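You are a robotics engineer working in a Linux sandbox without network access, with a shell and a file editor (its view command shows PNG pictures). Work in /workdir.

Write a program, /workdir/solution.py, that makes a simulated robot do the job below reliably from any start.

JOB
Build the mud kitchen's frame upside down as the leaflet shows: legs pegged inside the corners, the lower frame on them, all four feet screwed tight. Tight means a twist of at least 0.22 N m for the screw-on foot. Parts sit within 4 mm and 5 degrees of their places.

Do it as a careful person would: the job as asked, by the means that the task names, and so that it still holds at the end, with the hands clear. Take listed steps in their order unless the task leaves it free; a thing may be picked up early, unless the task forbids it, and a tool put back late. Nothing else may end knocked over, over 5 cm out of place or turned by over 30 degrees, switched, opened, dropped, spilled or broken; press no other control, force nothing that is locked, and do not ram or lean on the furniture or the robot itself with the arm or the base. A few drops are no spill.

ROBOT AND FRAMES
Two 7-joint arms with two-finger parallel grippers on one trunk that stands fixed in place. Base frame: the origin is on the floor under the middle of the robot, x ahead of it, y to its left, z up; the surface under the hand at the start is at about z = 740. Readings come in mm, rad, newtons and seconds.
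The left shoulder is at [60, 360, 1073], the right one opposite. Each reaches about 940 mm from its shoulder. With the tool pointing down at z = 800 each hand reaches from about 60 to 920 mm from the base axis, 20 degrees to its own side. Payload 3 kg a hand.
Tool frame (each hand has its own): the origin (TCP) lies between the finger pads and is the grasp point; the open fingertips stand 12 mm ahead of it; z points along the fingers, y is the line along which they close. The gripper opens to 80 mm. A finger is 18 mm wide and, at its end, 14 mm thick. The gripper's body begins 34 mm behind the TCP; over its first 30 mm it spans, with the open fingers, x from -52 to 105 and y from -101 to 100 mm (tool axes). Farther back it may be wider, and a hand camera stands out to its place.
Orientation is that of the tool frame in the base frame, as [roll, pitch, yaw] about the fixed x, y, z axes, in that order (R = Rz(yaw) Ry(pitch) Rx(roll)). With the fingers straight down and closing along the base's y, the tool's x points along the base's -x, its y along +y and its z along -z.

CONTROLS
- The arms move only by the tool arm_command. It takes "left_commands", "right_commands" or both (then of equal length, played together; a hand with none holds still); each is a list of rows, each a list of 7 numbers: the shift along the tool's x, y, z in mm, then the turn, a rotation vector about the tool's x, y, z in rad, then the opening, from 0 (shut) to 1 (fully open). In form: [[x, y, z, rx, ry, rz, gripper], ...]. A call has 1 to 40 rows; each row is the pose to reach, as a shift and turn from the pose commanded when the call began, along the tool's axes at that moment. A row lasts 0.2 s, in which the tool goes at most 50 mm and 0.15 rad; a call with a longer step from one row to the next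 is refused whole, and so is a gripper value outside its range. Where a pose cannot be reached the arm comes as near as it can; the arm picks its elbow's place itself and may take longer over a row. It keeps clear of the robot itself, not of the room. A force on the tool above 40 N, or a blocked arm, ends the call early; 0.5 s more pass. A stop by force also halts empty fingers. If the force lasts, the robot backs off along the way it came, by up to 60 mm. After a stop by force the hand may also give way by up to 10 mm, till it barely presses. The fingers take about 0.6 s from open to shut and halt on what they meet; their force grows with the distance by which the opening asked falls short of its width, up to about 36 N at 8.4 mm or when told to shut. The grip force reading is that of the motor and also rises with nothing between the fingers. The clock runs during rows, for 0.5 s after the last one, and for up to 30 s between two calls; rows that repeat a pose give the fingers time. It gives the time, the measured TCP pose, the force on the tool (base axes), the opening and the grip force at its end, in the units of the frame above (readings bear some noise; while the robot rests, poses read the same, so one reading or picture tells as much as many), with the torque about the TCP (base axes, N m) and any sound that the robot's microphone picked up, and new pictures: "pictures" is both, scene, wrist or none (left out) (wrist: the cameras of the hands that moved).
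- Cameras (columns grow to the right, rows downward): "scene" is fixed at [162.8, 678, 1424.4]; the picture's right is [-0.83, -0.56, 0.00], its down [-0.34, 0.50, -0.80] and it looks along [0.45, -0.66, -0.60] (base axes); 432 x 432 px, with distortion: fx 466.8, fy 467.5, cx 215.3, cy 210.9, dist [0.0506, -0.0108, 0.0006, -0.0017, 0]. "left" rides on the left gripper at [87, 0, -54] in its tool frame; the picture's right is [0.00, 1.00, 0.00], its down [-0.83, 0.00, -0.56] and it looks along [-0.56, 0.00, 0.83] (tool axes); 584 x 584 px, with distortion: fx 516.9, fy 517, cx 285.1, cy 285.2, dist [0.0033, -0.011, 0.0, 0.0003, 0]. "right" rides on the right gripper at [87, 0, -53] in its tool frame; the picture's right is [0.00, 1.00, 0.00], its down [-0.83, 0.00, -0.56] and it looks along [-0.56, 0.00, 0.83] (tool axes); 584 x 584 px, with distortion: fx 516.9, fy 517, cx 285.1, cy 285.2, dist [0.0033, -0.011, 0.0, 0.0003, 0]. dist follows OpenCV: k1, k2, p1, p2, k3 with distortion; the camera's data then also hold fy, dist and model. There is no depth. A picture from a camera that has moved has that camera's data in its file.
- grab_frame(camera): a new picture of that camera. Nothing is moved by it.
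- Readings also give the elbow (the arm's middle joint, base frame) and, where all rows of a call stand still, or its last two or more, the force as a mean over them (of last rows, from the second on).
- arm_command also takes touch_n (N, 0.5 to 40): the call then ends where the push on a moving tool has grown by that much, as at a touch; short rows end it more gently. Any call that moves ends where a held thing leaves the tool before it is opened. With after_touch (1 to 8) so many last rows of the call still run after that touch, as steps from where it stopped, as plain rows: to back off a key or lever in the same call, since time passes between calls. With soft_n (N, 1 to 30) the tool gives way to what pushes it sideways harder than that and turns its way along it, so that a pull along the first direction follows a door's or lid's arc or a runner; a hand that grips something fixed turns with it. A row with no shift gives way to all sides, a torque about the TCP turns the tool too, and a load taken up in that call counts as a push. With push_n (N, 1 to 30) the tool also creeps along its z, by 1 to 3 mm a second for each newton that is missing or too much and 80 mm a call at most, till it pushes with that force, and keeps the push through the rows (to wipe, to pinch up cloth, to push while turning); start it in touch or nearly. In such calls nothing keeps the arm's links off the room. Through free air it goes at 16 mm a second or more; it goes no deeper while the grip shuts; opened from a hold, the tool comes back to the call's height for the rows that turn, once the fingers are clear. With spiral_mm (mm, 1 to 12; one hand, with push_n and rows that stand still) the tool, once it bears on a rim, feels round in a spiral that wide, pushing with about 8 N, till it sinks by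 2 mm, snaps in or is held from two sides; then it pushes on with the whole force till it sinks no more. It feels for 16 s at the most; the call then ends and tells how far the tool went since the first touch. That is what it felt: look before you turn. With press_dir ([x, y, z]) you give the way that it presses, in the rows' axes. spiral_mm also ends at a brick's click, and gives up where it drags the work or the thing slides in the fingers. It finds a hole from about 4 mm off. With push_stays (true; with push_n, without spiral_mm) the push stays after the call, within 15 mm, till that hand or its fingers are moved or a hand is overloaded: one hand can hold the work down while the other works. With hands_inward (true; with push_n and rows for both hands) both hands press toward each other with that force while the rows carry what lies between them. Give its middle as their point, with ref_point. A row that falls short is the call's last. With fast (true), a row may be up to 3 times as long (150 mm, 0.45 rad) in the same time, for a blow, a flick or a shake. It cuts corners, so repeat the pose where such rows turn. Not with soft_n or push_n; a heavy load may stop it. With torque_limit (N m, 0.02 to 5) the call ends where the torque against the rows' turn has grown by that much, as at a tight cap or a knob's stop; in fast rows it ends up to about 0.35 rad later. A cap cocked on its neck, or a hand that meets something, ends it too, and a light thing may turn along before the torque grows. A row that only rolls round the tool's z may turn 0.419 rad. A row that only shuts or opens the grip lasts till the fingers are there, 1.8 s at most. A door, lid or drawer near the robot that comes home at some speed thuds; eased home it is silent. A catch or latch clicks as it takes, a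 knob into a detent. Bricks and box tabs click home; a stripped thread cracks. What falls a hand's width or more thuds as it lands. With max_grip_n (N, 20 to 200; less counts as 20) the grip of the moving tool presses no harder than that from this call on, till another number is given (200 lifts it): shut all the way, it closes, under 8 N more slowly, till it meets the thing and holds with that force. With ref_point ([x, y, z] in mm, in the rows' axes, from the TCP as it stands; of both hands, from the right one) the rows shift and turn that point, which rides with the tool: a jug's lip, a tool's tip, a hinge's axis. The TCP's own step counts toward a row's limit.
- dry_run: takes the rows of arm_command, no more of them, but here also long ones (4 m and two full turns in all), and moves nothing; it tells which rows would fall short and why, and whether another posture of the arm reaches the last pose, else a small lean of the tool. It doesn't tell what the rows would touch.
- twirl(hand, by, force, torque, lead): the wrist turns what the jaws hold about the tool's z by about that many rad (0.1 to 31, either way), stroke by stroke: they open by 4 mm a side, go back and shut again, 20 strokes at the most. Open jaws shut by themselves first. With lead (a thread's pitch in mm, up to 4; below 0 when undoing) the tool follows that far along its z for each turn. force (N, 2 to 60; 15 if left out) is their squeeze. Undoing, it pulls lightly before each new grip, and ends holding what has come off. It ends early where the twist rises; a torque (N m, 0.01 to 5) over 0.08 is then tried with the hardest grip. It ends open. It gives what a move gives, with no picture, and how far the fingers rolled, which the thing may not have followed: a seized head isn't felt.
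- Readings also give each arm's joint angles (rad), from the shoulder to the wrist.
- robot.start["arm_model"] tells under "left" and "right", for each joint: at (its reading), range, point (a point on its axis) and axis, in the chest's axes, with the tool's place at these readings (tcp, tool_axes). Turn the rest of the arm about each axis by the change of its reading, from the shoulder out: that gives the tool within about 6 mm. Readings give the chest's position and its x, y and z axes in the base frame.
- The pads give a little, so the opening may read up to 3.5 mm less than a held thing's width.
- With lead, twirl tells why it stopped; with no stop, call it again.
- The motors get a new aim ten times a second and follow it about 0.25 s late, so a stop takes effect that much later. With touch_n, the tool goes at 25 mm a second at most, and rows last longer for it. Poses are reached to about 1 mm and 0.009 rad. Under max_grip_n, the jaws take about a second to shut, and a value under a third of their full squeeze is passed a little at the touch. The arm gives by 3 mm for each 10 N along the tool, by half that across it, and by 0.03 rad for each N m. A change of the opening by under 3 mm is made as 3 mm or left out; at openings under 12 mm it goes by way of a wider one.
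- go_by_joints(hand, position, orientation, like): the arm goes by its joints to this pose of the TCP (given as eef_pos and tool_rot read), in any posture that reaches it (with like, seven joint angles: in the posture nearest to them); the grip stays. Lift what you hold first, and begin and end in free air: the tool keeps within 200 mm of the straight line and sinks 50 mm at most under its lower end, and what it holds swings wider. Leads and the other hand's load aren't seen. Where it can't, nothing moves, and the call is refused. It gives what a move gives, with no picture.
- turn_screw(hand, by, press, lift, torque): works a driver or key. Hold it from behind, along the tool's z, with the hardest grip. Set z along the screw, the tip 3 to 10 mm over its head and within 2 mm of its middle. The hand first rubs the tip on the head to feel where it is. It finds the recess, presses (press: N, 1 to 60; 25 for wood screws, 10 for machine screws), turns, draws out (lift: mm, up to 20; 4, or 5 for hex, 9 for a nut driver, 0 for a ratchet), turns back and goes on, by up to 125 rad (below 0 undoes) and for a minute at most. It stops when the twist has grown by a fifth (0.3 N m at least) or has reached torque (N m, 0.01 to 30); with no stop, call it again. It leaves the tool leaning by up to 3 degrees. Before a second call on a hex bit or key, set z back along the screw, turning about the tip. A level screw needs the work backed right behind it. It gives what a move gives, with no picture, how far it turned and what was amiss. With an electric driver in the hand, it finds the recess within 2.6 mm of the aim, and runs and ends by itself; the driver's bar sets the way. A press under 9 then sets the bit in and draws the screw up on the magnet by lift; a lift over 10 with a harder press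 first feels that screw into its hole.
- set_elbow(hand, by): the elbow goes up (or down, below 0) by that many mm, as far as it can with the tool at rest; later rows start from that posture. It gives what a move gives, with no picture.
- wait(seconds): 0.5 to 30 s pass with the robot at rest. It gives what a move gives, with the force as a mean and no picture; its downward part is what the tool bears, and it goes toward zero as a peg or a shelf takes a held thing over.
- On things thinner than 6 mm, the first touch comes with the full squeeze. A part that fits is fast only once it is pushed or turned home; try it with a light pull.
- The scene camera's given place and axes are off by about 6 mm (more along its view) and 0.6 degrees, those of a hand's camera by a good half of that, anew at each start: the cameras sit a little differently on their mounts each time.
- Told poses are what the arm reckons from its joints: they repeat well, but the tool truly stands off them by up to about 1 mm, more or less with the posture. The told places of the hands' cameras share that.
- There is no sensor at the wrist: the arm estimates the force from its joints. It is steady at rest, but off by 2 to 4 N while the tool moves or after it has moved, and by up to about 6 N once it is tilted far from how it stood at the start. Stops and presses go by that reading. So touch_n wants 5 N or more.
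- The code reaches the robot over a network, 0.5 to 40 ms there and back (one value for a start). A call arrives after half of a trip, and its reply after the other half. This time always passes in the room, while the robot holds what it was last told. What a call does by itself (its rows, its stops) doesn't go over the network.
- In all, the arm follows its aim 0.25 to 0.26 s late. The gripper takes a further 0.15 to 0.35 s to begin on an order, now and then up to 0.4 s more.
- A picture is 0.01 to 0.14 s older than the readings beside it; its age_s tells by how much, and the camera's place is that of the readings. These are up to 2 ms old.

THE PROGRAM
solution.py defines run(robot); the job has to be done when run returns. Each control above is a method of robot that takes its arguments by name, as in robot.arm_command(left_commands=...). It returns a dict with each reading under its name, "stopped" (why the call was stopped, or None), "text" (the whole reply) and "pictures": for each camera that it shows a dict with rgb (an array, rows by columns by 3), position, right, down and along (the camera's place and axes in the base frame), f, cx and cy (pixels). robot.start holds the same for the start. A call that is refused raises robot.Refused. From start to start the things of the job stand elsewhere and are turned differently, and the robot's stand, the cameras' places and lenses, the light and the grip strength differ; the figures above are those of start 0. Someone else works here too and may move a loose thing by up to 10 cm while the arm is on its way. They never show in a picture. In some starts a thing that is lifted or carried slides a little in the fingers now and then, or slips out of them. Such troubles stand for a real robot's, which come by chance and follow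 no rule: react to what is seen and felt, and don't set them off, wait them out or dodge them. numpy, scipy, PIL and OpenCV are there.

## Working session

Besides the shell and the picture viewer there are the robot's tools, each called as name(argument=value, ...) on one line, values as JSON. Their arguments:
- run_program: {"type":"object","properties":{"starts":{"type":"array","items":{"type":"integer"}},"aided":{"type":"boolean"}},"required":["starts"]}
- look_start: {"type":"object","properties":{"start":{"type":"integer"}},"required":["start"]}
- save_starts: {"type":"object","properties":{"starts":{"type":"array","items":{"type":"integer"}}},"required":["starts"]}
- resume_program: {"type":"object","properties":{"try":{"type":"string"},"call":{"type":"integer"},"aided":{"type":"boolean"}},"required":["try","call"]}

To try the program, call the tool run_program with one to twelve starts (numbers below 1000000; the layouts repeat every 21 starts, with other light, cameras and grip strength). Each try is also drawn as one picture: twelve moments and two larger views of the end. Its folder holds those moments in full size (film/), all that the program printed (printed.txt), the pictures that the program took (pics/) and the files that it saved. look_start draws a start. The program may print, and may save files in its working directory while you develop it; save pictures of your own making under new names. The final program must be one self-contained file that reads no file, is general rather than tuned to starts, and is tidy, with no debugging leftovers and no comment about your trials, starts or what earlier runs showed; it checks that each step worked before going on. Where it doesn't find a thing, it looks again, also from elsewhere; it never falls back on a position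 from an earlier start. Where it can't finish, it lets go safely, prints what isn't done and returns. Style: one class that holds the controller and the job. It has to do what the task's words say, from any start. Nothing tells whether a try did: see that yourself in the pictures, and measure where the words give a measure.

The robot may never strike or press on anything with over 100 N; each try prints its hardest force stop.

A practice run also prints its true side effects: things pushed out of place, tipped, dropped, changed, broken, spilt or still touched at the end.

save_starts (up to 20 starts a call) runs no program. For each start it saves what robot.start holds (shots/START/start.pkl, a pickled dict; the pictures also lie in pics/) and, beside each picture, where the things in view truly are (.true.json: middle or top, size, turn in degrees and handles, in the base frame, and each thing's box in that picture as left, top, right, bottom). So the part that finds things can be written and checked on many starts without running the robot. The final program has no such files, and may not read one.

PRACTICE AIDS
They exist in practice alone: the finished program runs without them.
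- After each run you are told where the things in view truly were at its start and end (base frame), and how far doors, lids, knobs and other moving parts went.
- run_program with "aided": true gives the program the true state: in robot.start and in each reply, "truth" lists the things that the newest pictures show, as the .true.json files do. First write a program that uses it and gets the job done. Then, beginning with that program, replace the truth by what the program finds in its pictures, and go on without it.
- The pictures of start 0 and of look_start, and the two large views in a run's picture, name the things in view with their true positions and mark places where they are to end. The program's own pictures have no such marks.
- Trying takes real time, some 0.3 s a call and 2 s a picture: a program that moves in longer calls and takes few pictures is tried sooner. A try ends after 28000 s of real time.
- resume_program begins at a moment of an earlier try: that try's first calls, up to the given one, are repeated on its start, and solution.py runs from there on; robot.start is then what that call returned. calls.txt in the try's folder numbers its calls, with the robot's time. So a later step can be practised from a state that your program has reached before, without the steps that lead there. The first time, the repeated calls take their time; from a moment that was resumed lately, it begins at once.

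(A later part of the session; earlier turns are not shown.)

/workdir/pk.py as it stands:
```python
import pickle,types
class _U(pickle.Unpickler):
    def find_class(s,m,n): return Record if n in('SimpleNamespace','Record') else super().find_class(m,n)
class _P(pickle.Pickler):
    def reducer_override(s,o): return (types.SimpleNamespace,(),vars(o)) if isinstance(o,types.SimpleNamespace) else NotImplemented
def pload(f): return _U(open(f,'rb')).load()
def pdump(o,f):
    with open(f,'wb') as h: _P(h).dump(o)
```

```bash
cd /workdir; cat src/60_job.py src/70_run.py; cat devtail.py mk.sh
```

```text
    # ---------------------------------------------------------------- fitting the parts

    def see_frame(self, view):
        """Measures the frame's place anew."""
        seated = [seat.part for seat in self.seats if seat.part]
        held = [part for part in self.held.values() if part]
        before = self.frame.p, self.frame.R
        for reaches, play in ((8, 5, 3, 2), 3), ((24, 16, 10, 6, 3, 2), 10):
            self.frame.p, self.frame.R = before
            self.fit([self.frame], [view], [[play, play, 0.1, 0.0005, 0.0005, play / 300]], reaches,
                     seated + held + self.loose('leg'))
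            self.settle()
            if self.frame.quality > 0.6:
                return
        if self.frame.quality < 0.45:
            raise Setback("the frame isn't where it was")

    def turn_at(self, hand, seat, rises=(0, 60)):
        """Of the turns in which the held part fills its seat, the one that suits the arm best; in the frame's axes."""
        def comfort(R):
            poses = [self.tool_for(hand, *pose_in(self.frame, seat.p + rise * Z, R)) for rise in rises]
            postures = [self.posture(hand, *pose) for pose in poses]
            return min(min(posture.slack, 30) - abs(posture.twist) for posture in postures)
        return max(seat.R @ seat.alike, key=comfort)

    def fit_leg(self, hand, seat):
        """Leans the leg, feels its low corner into a corner of the socket, and stands it up on the way down."""
        leg, R = self.held[hand], self.turn_at(hand, seat)

        def leaning(corner, lean, inset, height):
            tilt = turn(np.cross(Z, corner) * lean * DEG)
            low = seat.p * (1, 1, 0) + corner * (15.5 - inset) + (FRAME_TOP + height) * Z
            return pose_in(self.frame, low - tilt @ corner * 15, tilt @ R)

        def comfort(corner):
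            p, facing = self.tool_for(hand, *leaning(corner, 12, 4.5, 22))
            return min(self.posture(hand, p, facing).slack, 60) + min(self.room(hand, p[None], facing[None])[0], 15)

        for corner in sorted((np.array([x, y, 0]) for x in (1, -1) for y in (1, -1)), key=comfort, reverse=True)[:3]:
            self.see_frame(self.bring(hand, *leaning(corner, 12, 4.5, 22)))
            self.carry(hand, [leaning(corner, 12, 4.5, 4)], 20)
            steps = (12, 4.5, -3.3), (12, -5, -3.3), (12, -5, -7), (8, -4, -9), (4, -3, -12), (0, -1, -18)
            self.carry(hand, [leaning(corner, *step) for step in steps], 4, touch_n=12)
            for _ in range(3):
                self.carry(hand, [leaning(corner, 0, 0.5, -59)], 5, touch_n=8)
                if leg.p[2] < TABLE + FRAME_FLOOR + 4:
                    self.let_go(hand, 70)
                    return
                if leg.p[2] > TABLE + FRAME_TOP - 8:
                    break
            self.shift(hand, (TABLE + FRAME_TOP + 22 - leg.p[2]) * Z, step=10)
        raise Setback("the leg doesn't go into its socket")

    def fit_peg(self, hand, seat):
        """Slides the peg most of the way in, lets go and pushes it home with the shut fingers."""
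        peg, inward = self.held[hand], seat.R[:, 0]

        def out_by(gap, up=0.0, side=0.0):
            return pose_in(self.frame, seat.p - gap * inward + (0, side, up), seat.R)

        def gap():
            return (out_by(0)[0] - peg.p) @ self.frame.R @ inward

        for offset in PROBES[:9, :2]:
            self.see_frame(self.bring(hand, *out_by(PEG_SHAFT + 16, up=70)))
            self.carry(hand, [out_by(PEG_SHAFT + 16, *offset)], 30)
            self.carry(hand, [out_by(PEG_SHAFT + 5, *offset)], 10)
            self.carry(hand, [out_by(PEG_SHAFT - 10, *offset)], 3, touch_n=6)
            self.see_frame(self.look(hand))
            if gap() < PEG_SHAFT - 5:
                break
            self.carry(hand, [out_by(PEG_SHAFT + 16, *offset)], 10)
        else:
            raise Setback("the peg doesn't find its hole")
        for _ in range(3):
            if not self.carry(hand, [out_by(13)], 4, touch_n=6):
                break
        self.set_jaws(hand, GRASPS['peg'].opening)
        self.held[hand], seat.part = None, peg
        self.shift(hand, self.frame.R @ inward * -42, step=20)
        self.push_peg(hand, seat)

    def push_peg(self, hand, seat):
        inward, R = self.frame.R @ seat.R[:, 0], self.frame.R @ seat.R @ aim(0, 20 * DEG)
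        home = pose_in(self.frame, seat.p + 8 * Z, seat.R)[0] - (PEG_HEAD + 13) * inward
        self.opening[hand] = 0
        self.go(hand, home - 45 * inward, R)
        self.move(hand, home - 18 * inward, R, step=6)
        self.move(hand, home + 3 * inward, R, step=3, touch_n=15)
        self.shift(hand, -30 * inward, step=15)

    def fit_rail(self, hand, seat):
        """Sets the rail, sloping a little, first on the stud under the camera and then on the far one."""
        rail, half = self.held[hand], RAIL_HALF[seat.kind] - 15
        middle, level = pose_in(self.frame, seat.p, self.turn_at(hand, seat))
        end = np.sign(rail.in_hand[1][0, 0])
        near, far = (np.array([side * end * half, 0, -9 * (seat.kind == 'long rail')]) for side in (1, -1))
        sloping = level @ turn(Y * end * 10 / (2 * half))

        def set_on(hole, point):
            return point - sloping @ hole, sloping

        def engages(hole, tip):
            self.carry(hand, [set_on(hole, tip + 4 * Z)], 10)
            miss = (tip - rail.p - rail.R @ hole) * (1, 1, 0)
            if np.linalg.norm(miss) > 0.6:
                self.shift(hand, miss)
            self.shift(hand, (tip - rail.p - rail.R @ hole - 7 * Z) * Z, step=3, touch_n=6)
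            self.check_load(hand)
            return (rail.p + rail.R @ hole - tip)[2] < -3.5

        tip = middle + level @ (end * half, 0, FRAME_FLOOR + LEG_TIP - RAIL_LEVEL)
        for probe in PROBES[[0, 0, 1, 2, 3, 4]]:
            tip = self.stud_tip(self.bring(hand, *set_on(near, tip + level @ (end * 22, 30, 22))), tip)
            self.carry(hand, [set_on(near, tip + 12 * Z)], 20)
            if engages(near, tip + level @ probe):
                break
            self.shift(hand, 25 * Z, step=10)
        else:
            raise Setback(f"the {rail.kind} doesn't find the first stud")
        if not any(engages(far, tip + level @ (probe - 2 * end * half * X)) for probe in PROBES):
            raise Setback(f"the {rail.kind} doesn't find the second stud")
        self.carry(hand, [(rail.p - 4 * Z, level)], 4, touch_n=7)
        self.rub_down(hand, seat, self.tool(hand)[0][2] + middle[2] - rail.p[2] - 1)
        self.let_go(hand)

    def rub_down(self, hand, seat, height):
        """Presses a rail down till the tool is at that height, working its shoulders past the other rails' edges."""
        start = self.tool(hand)[0]
        along, outward = self.frame.R @ seat.R[:, 0], self.frame.R @ unit(seat.p * (1, 1, 0))
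        for side in (0, 1, -1, 0) if seat.kind == 'short rail' else (0, 0):
            place = (start + 1.8 * side * along + abs(side) * outward)[:2]
            self.move(hand, np.r_[place, max(height, self.tool(hand)[0][2] - 2)], step=2)
            self.move(hand, np.r_[place, height], step=3, touch_n=7)

    def fit_foot(self, hand, seat):
        """Sets the foot on its stud till a light pull shows that the thread has it, and screws it down."""
        foot = self.held[hand]
        tip = pose_in(self.frame, seat.p * (1, 1, 0) + (FRAME_FLOOR + LEG_TIP) * Z, seat.R)[0]
        facing = self.upright(hand, tip + 15 * Z, self.twist_range(hand)[0] + 0.2)[1]
        R = turn(Z * heading(facing @ foot.in_hand[1][:, 0]))

        def catches(point):
            self.carry(hand, [(point + 12 * Z, R)], 25)
            self.carry(hand, [(point + 3 * Z, R)], 10)
            if not self.carry(hand, [(point - 7 * Z, R)], 2, touch_n=5):
                return False
            self.shift(hand, Z)
            return self.shift(hand, 7 * Z, step=2, touch_n=6)

        for probes in PROBES[:1], PROBES[:5], PROBES:
            tip = self.stud_tip(self.bring(hand, tip + 22 * Z - 45 * facing[:, 0], R), tip)
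            if any(catches(tip + facing @ probe) for probe in probes):
                break
            self.shift(hand, 20 * Z, step=10)
        else:
            raise Setback("the foot doesn't catch on its stud")
        axis = np.r_[foot.p[:2], tip[2] + 11]
        self.held[hand], seat.part = None, foot
        self.set_jaws(hand, 45)
        for stroke in range(7):
            self.move(hand, axis - (stroke + 0.5) * THREAD_PITCH * STROKE / (2 * np.pi) * Z)
            self.roll(hand, self.twist_range(hand)[0] + 0.15 - SENSE[hand] * self.now[hand + '_joint angles'][6])
            self.set_jaws(hand, 0, max_grip_n=20)
            resisted = self.roll(hand, STROKE, torque_limit=0.2)
            self.set_jaws(hand, 45)
            if resisted:
                break
        self.tighten(hand, seat)

    def roll(self, hand, angle, **options):
        count = int(abs(angle) / 0.41) + 1
        rows = [[0, 0, 0, 0, 0, angle * (i + 1) / count, self.opening[hand] / 80] for i in range(count)]
        return self.take(self.robot.arm_command(**{hand + '_commands': rows}, **options))

    def tighten(self, hand, seat):
        """Turns the foot between the open fingers till it takes the twist asked for."""
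        self.set_jaws(hand, 0, max_grip_n=200)
        for _ in range(5):
            stopped = self.take(self.robot.twirl(hand=hand, by=12.0, lead=THREAD_PITCH, force=20, torque=FOOT_TWIST))
            if stopped:
                seat.tight = 'torque asked' in stopped
                break
        self.set_jaws(hand, 55)
        self.shift(hand, 50 * Z, step=25)

    def inspect(self, hand, seat):
        """Looks at a fitted part, and notes whether it sits in its place."""
        p, R = pose_in(self.frame, seat.p, seat.R)
        self.opening[hand] = 80
        target = p + (120 if seat.kind == 'leg' else 0) * Z
        view = self.look_at(hand, target, 280, (-30, -20) if seat.kind == 'peg' else (0, -15, 10))
        self.see_frame(view)
        part, (p, R) = seat.part, pose_in(self.frame, seat.p, seat.R)
        tries = []
        for out in (0, 6, 13, 25) if seat.kind == 'peg' else (0,):
            tries.append(Record(kind=seat.kind, p=p - out * R[:, 0], R=R))
            self.fit(tries[-1:], [view], [[3, 3, 3, 0.02, 0.02, 0.02]], (8, 5, 3, 2), [o for o in self.parts if o is not part])
        best = max(tries, key=lambda tried: tried.quality)
        seat.offset = (best.p - p) @ R, turn_of(R.T @ best.R) / DEG, best.quality

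    # ---------------------------------------------------------------- the job

    def fit_next(self, kind):
        pairs = self.pairings(kind, self.frame)
        if not pairs:
            raise Setback(f'a {kind} is missing')
        ready = [pair for pair in pairs if pair.way]
        if not ready:
            plans = (self.parking(pair.part, pair.hands) for pair in pairs)
            plan = next(filter(None, plans), None)
            if not plan:
                raise Setback(f'no {kind} can be taken')
            self.relocate(plan)
            return
        pair = max(ready, key=lambda pair: pair.part.p[0] if kind == 'leg' else pair.way.ease)
        hand, seat = pair.way.hand, pair.seat
        if 'rail' in kind:
            middle = pose_in(self.frame, seat.p, seat.R)[0]
            self.see_frame(self.look_at(hand, middle, 300, (-10, -25, 5)))
        self.pick(pair.part, pair.way)
        {'leg': self.fit_leg, 'peg': self.fit_peg, 'foot': self.fit_foot}.get(kind, self.fit_rail)(hand, seat)
        seat.part = pair.part
        self.settle()
        self.inspect(hand, seat)

    def next_step(self):
        """Does what comes next. Tells whether there was anything left to do."""
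        kinds = [kind for kind in ORDER if self.open_seats(kind)]
        if not kinds:
            return False
        plan = kinds[0] == 'leg' and self.next_clearing()
        if plan:
            self.relocate(plan)
        elif self.work_pose is not self.frame:
            raise Setback("the frame's way can't be cleared")
        else:
            self.fit_next(kinds[0])
        return True

    def build(self):
        """Works step by step. It looks the table over at first, after each setback and at the end."""
        unsure = True
        for _ in range(MOST_STEPS):
            try:
                if unsure:
                    self.free_hands()
                    self.survey()
                self.attempt = None
                worked = self.next_step()
                if unsure and not worked:
                    break
                unsure = not worked
            except (Setback, self.robot.Refused) as setback:
                print(f'setback: {setback}')
                self.failures.append(self.attempt)
                unsure = True
                if len(self.failures) > MOST_SETBACKS:
                    break

import pickle, time, copy, types, traceback, sys
np.set_printoptions(precision=2,suppress=True,linewidth=170)
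exec(open('/workdir/pk.py').read())
LOG=open('log.txt','w',buffering=1)
def log(*a): print(*a,file=LOG)
class Spy:
    def __init__(s,robot):
        s.r=robot; s.start=robot.start; s.n=0; s.Refused=robot.Refused; s.truth={}; s.last=robot.start
    def __getattr__(s,name):
        f=getattr(s.r,name)
        def call(**k):
            r=f(**k); s.n+=1; s.last=r
            for t in r.get('truth') or []: s.truth[t['name']]=t
            if name not in('grab_frame','dry_run'):
                h=k.get('hand') or ('left' if 'left_commands' in k else 'right')
                opts={a:b for a,b in k.items() if not a.endswith('commands') and a!='hand'}
                where='<'.join([x.name for x in traceback.extract_stack()[:-1] if x.name not in('follow','move','shift','travel','<module>')][::-1][:2])
                log(f" #{s.n} {r['clock']:.0f}s {where} {h[0]} n{len(k.get(h+'_commands',[]))} p{r[h+'_eef_pos']} F{r[h+'_contact_force']} w{r[h+'_grip_width']}",opts or '',('STOP '+r['stopped'].replace('the force on the tool','F').replace('stopped in ','')[:110]) if r['stopped'] else '', ('SOUND '+str([(a,b) for a,b in r.items() if 'sound' in a or 'hear' in a])) if any('sound' in a or 'hear' in a for a in r) else '')
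            return r
        return call
class Dev(Builder):
    def __init__(s,robot,state=None):
        if state:
            vars(s).update(pload(state)); s.robot=Spy(robot); s.now=robot.start; s.robot.n=s.calls
        else: super().__init__(Spy(robot))
    def look(s,hand):
        v=super().look(hand)
        rec=dict(vars(v)); rec['image']=None; rec['rgb']=cv2.imencode('.jpg',v.rgb,[cv2.IMWRITE_JPEG_QUALITY,97,cv2.IMWRITE_JPEG_SAMPLING_FACTOR,0x111111])[1]; rec['truth']=s.robot.last.get('truth')
        pdump((rec,[dict(vars(p)) for p in s.parts],s.mount),f'v{s.robot.n:04d}.pkl')
        log(f' #{s.robot.n} look {hand[0]}','<'.join([x.name for x in traceback.extract_stack()[:-1]][::-1][:3]))
        return v
    def fit(s,parts,views,*a,**k):
        before=[(p.p.copy(),p.R.copy()) for p in parts]
        super().fit(parts,views,*a,**k)
        if len(views)==1 and len(parts)==1:
            p=parts[0]; log(f'    fit {p.kind} {p.p} d{p.p-before[0][0]} r{turn_of(p.R@before[0][1].T)/DEG} q{p.quality:.2f} n{p.support}')
    def state(s):
        s.calls=s.robot.n; pdump({k:v for k,v in vars(s).items() if k not in('robot','now')},f's{s.robot.n:04d}.pkl'); log('STATE',s.robot.n)
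    def next_step(s):
        s.state()
        try: return super().next_step()
        except Exception as e:
            log('SETBACK',s.robot.n,e,'>'.join(f.name for f in traceback.extract_tb(e.__traceback__)[2:])); s.state(); raise
    def stud_tip(s,v,e):
        t=super().stud_tip(v,e); log('    stud',t,t-e); return t
    def rehearse(s,g):
        c=super().rehearse(g); log('REHEARSE',g.p,c); return c
    def pick(s,part,way):
        log('PICK',part.kind,way.hand,part.p,'tilt %.0f'%np.degrees(np.arccos(np.clip(-(part.R@way.R)[2,2],-1,1))),'ease %.0f'%way.ease); super().pick(part,way)
    def put_down(s,hand,spot):
        log('PUT',spot.p); super().put_down(hand,spot)
    def inspect(s,hand,seat):
        super().inspect(hand,seat); log('INSPECT',seat.kind,seat.p,*seat.offset)
def run(robot):
    j=Dev(robot,STATE); t0=time.time()
    try:
        if STATE and STEPS:
            for _ in range(STEPS):
                if not j.next_step(): break
        else: j.build()
    except Exception as e:
        print('FAIL',repr(e)[:200],'call',j.robot.n,'>'.join(f.name for f in traceback.extract_tb(e.__traceback__)[1:])); log(traceback.format_exc())
    j.state()
    print('seated',sum(s.part is not None for s in j.seats),'clock %.0f real %.0f'%(j.now['clock'],time.time()-t0))
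# usage: mk.sh [statefile [steps]]
cd /workdir; (cat src/*.py devtail.py; if [ -n "$1" ]; then echo "STATE='$(realpath $1)'; STEPS=${2:-60}"; else echo "STATE=None"; fi) > solution.py; python3 -m py_compile solution.py
```

```bash
cd /workdir; cat src/20_vision.py src/30_find.py
```

```text
    # ---------------------------------------------------------------- pictures and edge fitting

    def make_view(self, hand, picture):
        rgb = np.ascontiguousarray(picture['rgb'][:, :, :3])
        axes = np.array([picture['right'], picture['down'], picture['along']], float).T
        left, _, right = np.linalg.svd(axes)
        lens = np.array([picture['f'], picture.get('fy', picture['f']), picture['cx'], picture['cy']], float)
        return Record(hand=hand, rgb=rgb, image=cv2.GaussianBlur(rgb, (0, 0), 0.6),
                      told_p=np.array(picture['position'], float), told_R=left @ right, lens=lens,
                      dist=np.array(picture.get('dist', np.zeros(5)), float), offset=np.zeros(6),
                      hands={h: (*self.tool(h), self.width(h)) for h in HANDS}, labels=None)

    def camera(self, view):
        """The camera's pose, corrected by what is known of its mount."""
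        fix = self.mount[view.hand] + view.offset
        return view.told_p + view.told_R @ fix[:3], view.told_R @ turn(fix[3:])

    def project(self, view, points):
        """Pixels and depths of points."""
        p, R = self.camera(view)
        local = (points - p) @ R
        depth = local[..., 2]
        xy = np.clip(local[..., :2] / np.maximum(depth, 1.0)[..., None], -2, 2)
        x, y = xy[..., 0], xy[..., 1]
        k1, k2, p1, p2, _ = view.dist
        r2 = np.minimum(x * x + y * y, 1.0)
        gain = 1 + k1 * r2 + k2 * r2 * r2
        bent = np.stack([x * gain + 2 * p1 * x * y + p2 * (r2 + 2 * x * x),
                         y * gain + p1 * (r2 + 2 * y * y) + 2 * p2 * x * y], -1)
        return bent * view.lens[:2] + view.lens[2:], depth

    def in_picture(self, view, pixels, depth, border=3):
        rows, columns = view.rgb.shape[:2]
        return (depth > 25) & np.all((pixels > border) & (pixels < np.array([columns, rows]) - 1 - border), -1)

    @staticmethod
    def behind(solids, p, R, points, eye, margin):
        """Which points the solids at this pose, grown by margin, hide from the eye."""
        points, eye = (points - p) @ R, (eye - p) @ R
        hidden = np.zeros(len(points), bool)
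        for solid in solids:
            start = points @ solid.normals.T - solid.offsets - margin
            rate = eye @ solid.normals.T - solid.offsets - margin - start
            cross = -start / np.where(np.abs(rate) < 1e-9, 1e-9, rate)
            enter = np.where(rate <= -1e-9, cross, 0).max(1).clip(0)
            hidden |= enter < np.where(rate > -1e-9, cross, 1).min(1).clip(max=1)
        return hidden

    def hidden(self, view, points, part=None, others=None):
        """Which points are hidden by the hands, by other parts or by their own part."""
        eye = self.camera(view)[0]
        hidden = np.zeros(len(points), bool)
        if not len(points):
            return hidden
        for hand, (p, R, width) in view.hands.items():
            solids = hand_solids(round(width - 3))
            hidden |= self.behind(solids[:4] if hand == view.hand else solids, p, R, points, eye, 2.0)
        for other in self.parts if others is None else others:
            model = SHAPES[other.kind]
            if other is not part and self.behind([model.bounds], other.p, other.R, points, eye, 0.7).any():
                hidden |= self.behind(model.solids, other.p, other.R, points, eye, 0.7)
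        if part is not None:
            hidden |= self.behind(SHAPES[part.kind].solids, part.p, part.R, points, eye, -0.15)
        return hidden

    def visible_edges(self, view, part, others=None):
        """Points on the part's edges that the view shows, with the edges' directions."""
        model = SHAPES[part.kind]
        eye = (self.camera(view)[0] - part.p) @ part.R
        points, tangents, first, second = model.samples.transpose(1, 0, 2)
        sight = unit(eye - points)
        faces = np.array([(sight * first).sum(1), (sight * second).sum(1)])
        facing = faces.max(0) > 0.05
        if part.kind == 'foot':
            facing &= faces.min(0) < 0
        points, tangents = [points[facing]], [tangents[facing]]
        for solid in model.solids:
            if solid.smooth:
                low, high = (half.mean(0) for half in np.split(solid.corners, 2))
                axis, radius = solid.normals[-1], solid.offsets[0] - low @ solid.normals[0] + 0.03
                towards = eye - low - axis * ((eye - low) @ axis)
                lean = min(0.9, radius / np.linalg.norm(towards))
                line = low + (high - low) * np.linspace(0.1, 0.9, int(np.linalg.norm(high - low) / 2.5))[:, None]
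                for side in (1, -1):
                    spoke = unit(towards) * lean + side * np.sqrt(1 - lean ** 2) * np.cross(axis, unit(towards))
                    points.append(line + radius * spoke)
                    tangents.append(np.tile(axis, (len(line), 1)))
        points, tangents = np.vstack(points), np.vstack(tangents)
        world = points @ part.R.T + part.p
        shown = self.in_picture(view, *self.project(view, world), border=6)
        shown[shown] = ~self.hidden(view, world[shown], part, others)
        return points[shown], tangents[shown]

    def match_edges(self, view, part, reach, others=None):
        """Looks across each modelled edge, up to reach pixels, for the edge in the picture."""
        points, tangents = self.visible_edges(view, part, others)
        world = points @ part.R.T + part.p
        pixels, depth = self.project(view, world)
        zoom = np.clip(300 / np.median(depth), 1, 3) if len(points) else 1
        reach *= zoom
        along = unit(self.project(view, world + tangents @ part.R.T * 0.5)[0] - pixels)
        across = along[:, ::-1] * (1, -1)
        steps = np.arange(-np.ceil(reach) - 1.5, np.ceil(reach) + 1.6, 0.5)
        match = Record(view=view, part=part, points=points, tangents=tangents, across=across, zoom=zoom,
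                       target=pixels, weight=np.zeros(0))
        if not len(points):
            return match
        profile = 0
        for shift in (-1, 0, 1):
            where = (pixels + shift * along)[:, None] + across[:, None] * steps[:, None]
            profile += cv2.remap(view.image, where.astype(np.float32), None, cv2.INTER_LINEAR,
                                 borderMode=cv2.BORDER_REPLICATE) / 3.0
        change = profile[:, 2:] - profile[:, :-2]
        level = profile[:, 1:-1].mean(2, keepdims=True)
        tint = change - change.mean(2, keepdims=True)
        slope = np.sqrt((change ** 2).mean(2) + 4 * (tint ** 2).mean(2)) * np.sqrt(128 / (level[..., 0] + 20))
        middle = slope[:, 1:-1]
        peak = (middle >= slope[:, :-2]) & (middle > slope[:, 2:])
        best = (peak * np.sqrt(middle) * np.exp(-0.5 * (steps[2:-2] / reach) ** 2 / 0.6)).argmax(1)
        row = np.arange(len(points))
        before, top, after = slope[row, best], slope[row, best + 1], slope[row, best + 2]
        offset = steps[best + 2] + 0.25 * ((before - after) / np.minimum(before - 2 * top + after, -1e-3)).clip(-2, 2)
        match.target = pixels + across * offset[:, None]
        match.weight = peak[row, best] * np.clip((top - 3) / 12, 0, 1) / zoom
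        return match

    def edge_errors(self, match):
        world = match.points @ match.part.R.T + match.part.p
        return world, ((self.project(match.view, world)[0] - match.target) * match.across).sum(1)

    def fit(self, parts, views, spreads, reaches=(6, 3, 2), others=None, cameras=False):
        """Moves the parts until their edges lie on those in the views, and rates each part's fit.

        A spread tells how far its part may stray from where it is now: three shifts and three turns
        in base axes, or their covariance. With cameras, the cameras' mounts are fitted too.
        """
        blocks = [np.diag(np.square(s)) if np.ndim(s) == 1 else s for s in spreads]
        if cameras:
            blocks += [np.diag(np.square([3, 3, 3, 0.005, 0.005, 0.005]))] * 2
            blocks += [np.diag(np.square([0.4, 0.4, 0.4, 0.0004, 0.0004, 0.0004]))] * len(views)
        size = 6 * len(blocks)
        prior = np.zeros((size, size))
        for i, block in enumerate(blocks):
            prior[6 * i:6 * i + 6, 6 * i:6 * i + 6] = np.linalg.inv(block)
        state = np.zeros((len(blocks), 6))
        if cameras:
            state[len(parts):] = [self.mount[h] for h in HANDS] + [v.offset for v in views]
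        for reach in reaches:
            matches = [(i, k, self.match_edges(view, part, reach, others))
                       for i, part in enumerate(parts) for k, view in enumerate(views)]
            for scale in (0.6, 0.4, 0.3, 0.25):
                normal, gradient = prior.copy(), prior @ state.ravel()
                for i, k, match in matches:
                    if len(match.points) < 4:
                        continue
                    world, error = self.edge_errors(match)
                    eye, R = self.camera(match.view)
                    local = (world - eye) @ R
                    pull = match.across * match.view.lens[:2] / local[:, 2:]
                    pull = np.c_[pull, -(pull * local[:, :2]).sum(1) / local[:, 2]]
                    jacobian = np.c_[pull @ R.T, np.cross(world - match.part.p, pull @ R.T)]
                    used = [i]
                    if cameras:
                        by_camera = -np.c_[pull, np.cross(local, pull)]
                        jacobian = np.c_[jacobian, by_camera, by_camera]
                        used += [len(parts) + HANDS.index(match.view.hand), len(parts) + 2 + k]
                    weight = match.weight / (1 + (error / (scale * reach * match.zoom)) ** 2) ** 2
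                    index = (6 * np.array(used)[:, None] + np.arange(6)).ravel()
                    normal[np.ix_(index, index)] += jacobian.T @ (jacobian * weight[:, None])
                    gradient[index] += jacobian.T @ (weight * error)
                step = -np.linalg.solve(normal, gradient).reshape(-1, 6)
                state += step
                for part, move in zip(parts, step):
                    part.p, part.R = part.p + move[:3], turn(move[3:]) @ part.R
                if cameras:
                    self.mount = dict(zip(HANDS, state[len(parts):].copy()))
                    for view, offset in zip(views, state[len(parts) + 2:].copy()):
                        view.offset = offset
        for i, part in enumerate(parts):
            own = [match for j, _, match in matches if j == i]
            good = np.concatenate([(np.abs(self.edge_errors(m)[1]) < 1.2 * m.zoom) & (m.weight * m.zoom > 0.1)
                                   for m in own])
            lengthwise = np.concatenate([np.abs(m.tangents[:, 0]) > 0.99 for m in own])
            groups = [good[lengthwise], good[~lengthwise]] if 'rail' in part.kind else [good]
            part.support, part.quality = int(good.sum()), min(group.sum() / max(len(group), 1) for group in groups)

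    # ---------------------------------------------------------------- finding things by colour

    @staticmethod
    def tints(image):
        """Green over red, green over blue and brightness, all as logarithms."""
        red, green, blue = np.moveaxis(np.log(image.astype(np.float32) + 6), -1, 0)
        return np.stack([green - red, green - blue, green], -1)

    def learn_table_colour(self, views):
        for hand in HANDS:
            tints = np.vstack([self.tints(v.image[::6, ::6]).reshape(-1, 3) for v in views if v.hand == hand])
            self.table_tint[hand] = np.median(tints[(tints[:, 0] > 0.08) & (tints[:, 1] > 0.02)], 0)

    def labels(self, view):
        """Each pixel's colour class. The fingers are left out."""
        if view.labels is None:
            over_red, over_blue, light = np.moveaxis(self.tints(view.image) - self.table_tint[view.hand], -1, 0)
            warm = (over_blue - over_red > 0.16) | (view.image[..., 0] > 251)
            view.labels = np.select([(over_red > -0.13) & (over_blue > -0.12), over_red < -0.8, warm, light < -0.45],
                                    [GREEN, RED, WOOD, BLACK], PALE).astype(np.uint8)
            p, R, width = view.hands[view.hand]
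            view.labels[self.outline(view, hand_solids(width)[:4], p, R, 14)] = UNKNOWN
        return view.labels

    def outline(self, view, solids, p, R, grow):
        """The pixels that the solids cover, grown by some."""
        mask = np.zeros(view.image.shape[:2], np.uint8)
        for solid in solids:
            pixels, depth = self.project(view, solid.corners @ R.T + p)
            if depth.min() > 10:
                hull = cv2.convexHull(pixels.round().astype(np.int32))
                cv2.fillConvexPoly(mask, hull, 1)
                cv2.polylines(mask, [hull], True, 1, 2 * grow + 1)
        return mask > 0

    def unexplained(self, view, parts):
        """The colour classes without what these parts account for."""
        labels = self.labels(view).copy()
        for part in parts:
            for solid, colour in LOOKS[part.kind]:
                covered = self.outline(view, [solid], part.p, part.R, 2)
                labels[covered & ((labels == colour) | (part.kind == 'frame') & (labels == BLACK))] = UNKNOWN
        return labels

    def labels_at(self, view, labels, points):
        pixels, depth = self.project(view, points)
        shown = self.in_picture(view, pixels, depth, 0)
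        column, row = np.moveaxis((pixels * shown[..., None]).round().astype(int), -1, 0)
        return labels[row, column] * shown

    def evidence(self, views, labels, points, colour):
        """How surely something of this colour fills each point: no view may see the table through it."""
        seen = np.array([self.labels_at(view, own, points) for view, own in zip(views, labels)])
        votes = (seen > GREEN if colour is None else seen == colour).sum(0)
        if colour != GREEN:
            votes -= 2 * (seen == GREEN).sum(0)
        return (votes.clip(0) / ((seen != UNKNOWN).sum(0) + 0.3)).astype(np.float32)

    @staticmethod
    def grid(xs, ys, z, cell=CELL):
        x, y = np.meshgrid(np.arange(xs[0], xs[1] + 0.1, cell), np.arange(ys[0], ys[1] + 0.1, cell))
        return np.stack([x, y, np.full(x.shape, z)], -1)

    def candidates(self, kind, rest, views, known, area, count):
        """The likeliest poses of a part that rests on the table turned by rest, best first."""
        corners = SHAPES[kind].corners @ rest.T
        origin = Z * (TABLE - corners[:, 2].min())
        half = int(np.linalg.norm(corners[:, :2], axis=1).max() / CELL) + 6
        area = np.array(area) + np.array([-half, half]) * CELL
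        labels = [self.unexplained(view, known) for view in views]
        layers = []
        for level in np.arange(TABLE + 10, origin[2] + corners[:, 2].max() - 5, 45):
            local = (self.grid(*[(-half * CELL, half * CELL)] * 2, level) - origin) @ rest
            for solid, colour in LOOKS[kind]:
                depth = depth_in([solid], local)
                inside, ring = depth > 1.5, (depth < -4) & (depth > -14)
                if inside.any():
                    layers.append((self.evidence(views, labels, self.grid(*area, level), colour),
                                   (inside / inside.sum() - ring / ring.sum()).astype(np.float32)))
        yaws = np.linspace(0, 2 * np.pi, max(24, 2 * half), endpoint=False)
        best, best_yaw = np.zeros((2,) + layers[0][0].shape)
        for yaw in yaws:
            spin = cv2.getRotationMatrix2D((half, half), -yaw / DEG, 1)
            score = np.mean([cv2.filter2D(filled, -1, cv2.warpAffine(kernel, spin, kernel.shape))
                             for filled, kernel in layers], 0)
            best_yaw[score > best] = yaw
            best = np.maximum(best, score)
        places = self.grid(*area, origin[2])
        best[depth_in([self.table_top], places) < -25] = 0
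        peaks = np.argwhere((best == ndimage.maximum_filter(best, 9)) & (best > 0.2))
        peaks = sorted(map(tuple, peaks), key=lambda at: -best[at])[:count]
        return [Record(kind=kind, p=places[at], R=turn(Z * best_yaw[at]) @ rest, score=best[at]) for at in peaks]

    def agreement(self, part, views, known):
        """The share of the part's visible face that has its colour, and how many points that rests on."""
        marks = []
        for solid, colour in LOOKS[part.kind]:
            middle = solid.corners.mean(0)
            points = (middle + (solid.corners - middle) * np.linspace(0, 0.7, 6)[:, None, None]).reshape(-1, 3)
            points = points @ part.R.T + part.p
            for view in views:
                seen = self.labels_at(view, self.labels(view), points)
                shown = (seen != UNKNOWN) & ~self.hidden(view, points, others=[k for k in known if k is not part])
                marks.append(seen[shown] == colour)
        marks = np.concatenate(marks)
        return marks.sum() / max(len(marks), 1), len(marks)

    def find(self, kind, views, known, area, wanted, rests=(np.eye(3),)):
        """Up to so many parts of this kind that the views show in the area, besides the known ones."""
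        tried = [part for rest in rests for part in self.candidates(kind, rest, views, known, area, wanted + 4)]
        found = []
        for part in sorted(tried, key=lambda part: -part.score):
            others = known + found
            if len(found) == wanted or self.clearance(part, others) < -12:
                continue
            if self.confirm(part, views, others):
                found.append(part)
        return found

    def confirm(self, part, views, known):
        """Fits a part that rests on the table to the views, and tells whether they bear it out."""
        others = [other for other in known if other is not part]
        tries = []
        for yaw in (0, 30, -30) if part.kind == 'leg' and part.R[2, 2] > 0.9 else (0,):
            tries.append(Record(kind=part.kind, p=part.p, R=turn(Z * yaw * DEG) @ part.R))
            round_foot = part.kind == 'foot' and abs(part.R[2, 2]) > 0.9
            self.fit(tries[-1:], views, [ON_TABLE[:5] + [1e-5 if round_foot else 0.1]], (8, 5, 3, 2), others)
            if tries[-1].quality > 0.75:
                break
        best = max(tries, key=lambda tried: tried.quality)
        if (best.quality < 0.45 or best.support < 20 or self.clearance(best, others) < -4
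                or self.agreement(best, views, others)[0] < 0.6):
            return False
        vars(part).update(vars(best))
        return True

    def clearance(self, part, others):
        if not others:
            return np.inf
        return gaps(blocks_at(SHAPES[part.kind].blocks, part.p[None], part.R[None]), self.obstacles(parts=others))[0]

    def learn_table_top(self, views):
        places = self.grid(*WORKSPACE, TABLE, 6.0)
        green = self.evidence(views, [self.labels(view) for view in views], places, GREEN) > 0.55
        regions, _ = ndimage.label(ndimage.binary_opening(green, iterations=3))
        sizes = np.bincount(regions.ravel())
        sizes[0] = 0
        outline = cv2.convexHull(places[sizes[regions] > 0.1 * sizes.max()][:, :2].astype(np.float32))[:, 0]
        self.table_top = prism(outline, 0, 2 * TABLE)
        self.table_area = list(zip(outline.min(0), outline.max(0)))

    def first_sight(self, views):
        """Finds the parts by colour and learns from them how the cameras sit."""
        self.learn_table_colour(views)
        self.learn_table_top(views)
        for kind, count in COUNT.items():
            for part in self.candidates(kind, np.eye(3), views, self.parts, self.table_area, count + 3):
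                if part.score > 0.5 and self.clearance(part, self.parts) > -8 and len(self.of_kind(kind)) < count:
                    self.parts.append(part)
        self.fit(self.parts, views, [ON_TABLE] * len(self.parts), (14, 10, 7, 5, 3, 2), cameras=True)
        for leaflet in self.candidates('leaflet', np.eye(3), views, [], self.table_area, 1):
            leaflet.R = turn(Z * wrap(heading(leaflet.R[:, 0]), np.pi))
            self.fit([leaflet], views, [ON_TABLE], (16, 12, 8, 5, 3))
            self.parts.append(leaflet)

    def take_stock(self, views):
        """Brings all poses up to date, and searches the table for what isn't where it was."""
        first = not self.parts
        if first:
            self.first_sight(views)
        seated = [seat.part for seat in self.seats if seat.part]
        for kind, count in COUNT.items():
            known = [part for part in self.parts if kind != 'frame' or part not in seated]
            for part in self.of_kind(kind):
                if part not in seated and not self.confirm(part, views, known):
                    self.parts.remove(part)
            if kind == 'frame':
                if not self.of_kind(kind):
                    self.parts += self.find(kind, views, [], self.table_area, 1)
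                self.adopt_frame(views)
        for kind, count in COUNT.items():
            if len(self.of_kind(kind)) < count:
                self.parts += self.find(kind, views, self.parts, self.table_area, count - len(self.of_kind(kind)), RESTS[kind])
        if first:
            parts = self.loose() + [self.frame]
            self.fit(parts, views, [ON_TABLE] * len(parts), (3, 2), cameras=True)
        for leg in self.loose('leg'):
            if self.hole_evidence(leg, views) < 0:
                leg.R = leg.R @ turn(Z * np.pi / 2)

    def adopt_frame(self, views):
        """Takes the frame as found, the same way round as before, and checks what should sit in it."""
        if not self.of_kind('frame'):
            raise Setback('the frame is not to be seen')
        before, self.frame = self.frame, self.of_kind('frame')[0]
        if before is not None and self.frame.R[:, 0] @ before.R[:, 0] < 0:
            self.frame.R = self.frame.R @ turn(Z * np.pi)
        self.settle()
        for seat in self.seats:
            if seat.part and self.agreement(seat.part, views, self.parts)[0] < 0.4:
                self.parts.remove(seat.part)
                seat.part = None

    def settle(self):
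        """Lets the fitted parts follow the frame."""
        for seat in self.seats:
            if seat.part:
                seat.part.p, seat.part.R = pose_in(self.frame, seat.p, seat.R)

    def hole_evidence(self, leg, views):
        """Above zero if the leg's cross hole shows where its pose has it, below if on the other two faces."""
        evidence = 0.0
        for view, normal in itertools.product(views, (X, -X, Y, -Y)):
            spots = [(0, 0), (-1.5, 0), (1.5, 0), (0, -1.5), (0, 1.5), (0, -16), (0, -12), (0, 12), (0, 16)]
            points = np.array([15 * normal + across * np.cross(Z, normal) + (LEG_HOLE + up) * Z for across, up in spots])
            points = pose_in(leg, points, leg.R)[0]
            pixels, depth = self.project(view, points)
            facing = unit(self.camera(view)[0] - points[0]) @ leg.R @ normal
            if facing > 0.2 and self.in_picture(view, pixels, depth).all() and not self.hidden(view, points, leg).any():
                column, row = pixels.round().astype(int).T
                light = view.image[row, column].mean(1)
                darkness = 1 - light[:5].min() / np.median(light[5:])
                evidence += facing * np.clip(darkness - 0.2, -0.2, 0.2) * (1 if normal[0] else -1)
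        return evidence

    def stud_tip(self, view, expected):
        """Finds a stud's flat end near where it is expected: an even disc that differs from all around it."""
        places = expected + self.grid((-10, 10), (-10, 10), 0, 0.25).reshape(-1, 3)
        spokes = turn(Z * np.arange(16)[:, None] * np.pi / 8) @ X
        points = places[:, None] + np.concatenate([spokes * radius for radius in (1.2, 2.6, 3.5)])
        colours = cv2.remap(view.image, self.project(view, points)[0].astype(np.float32), None, cv2.INTER_LINEAR)
        contrast = np.linalg.norm(colours - colours[:, :32].mean(1, keepdims=True), axis=2)
        score = np.quantile(contrast[:, 32:], 0.25, axis=1) / (contrast[:, :32].mean(1) + 3)
        return places[score.argmax()] if score.max() > 2.3 else expected

    def of_kind(self, kind, parts=None):
        return [part for part in (self.parts if parts is None else parts) if part.kind == kind]
```

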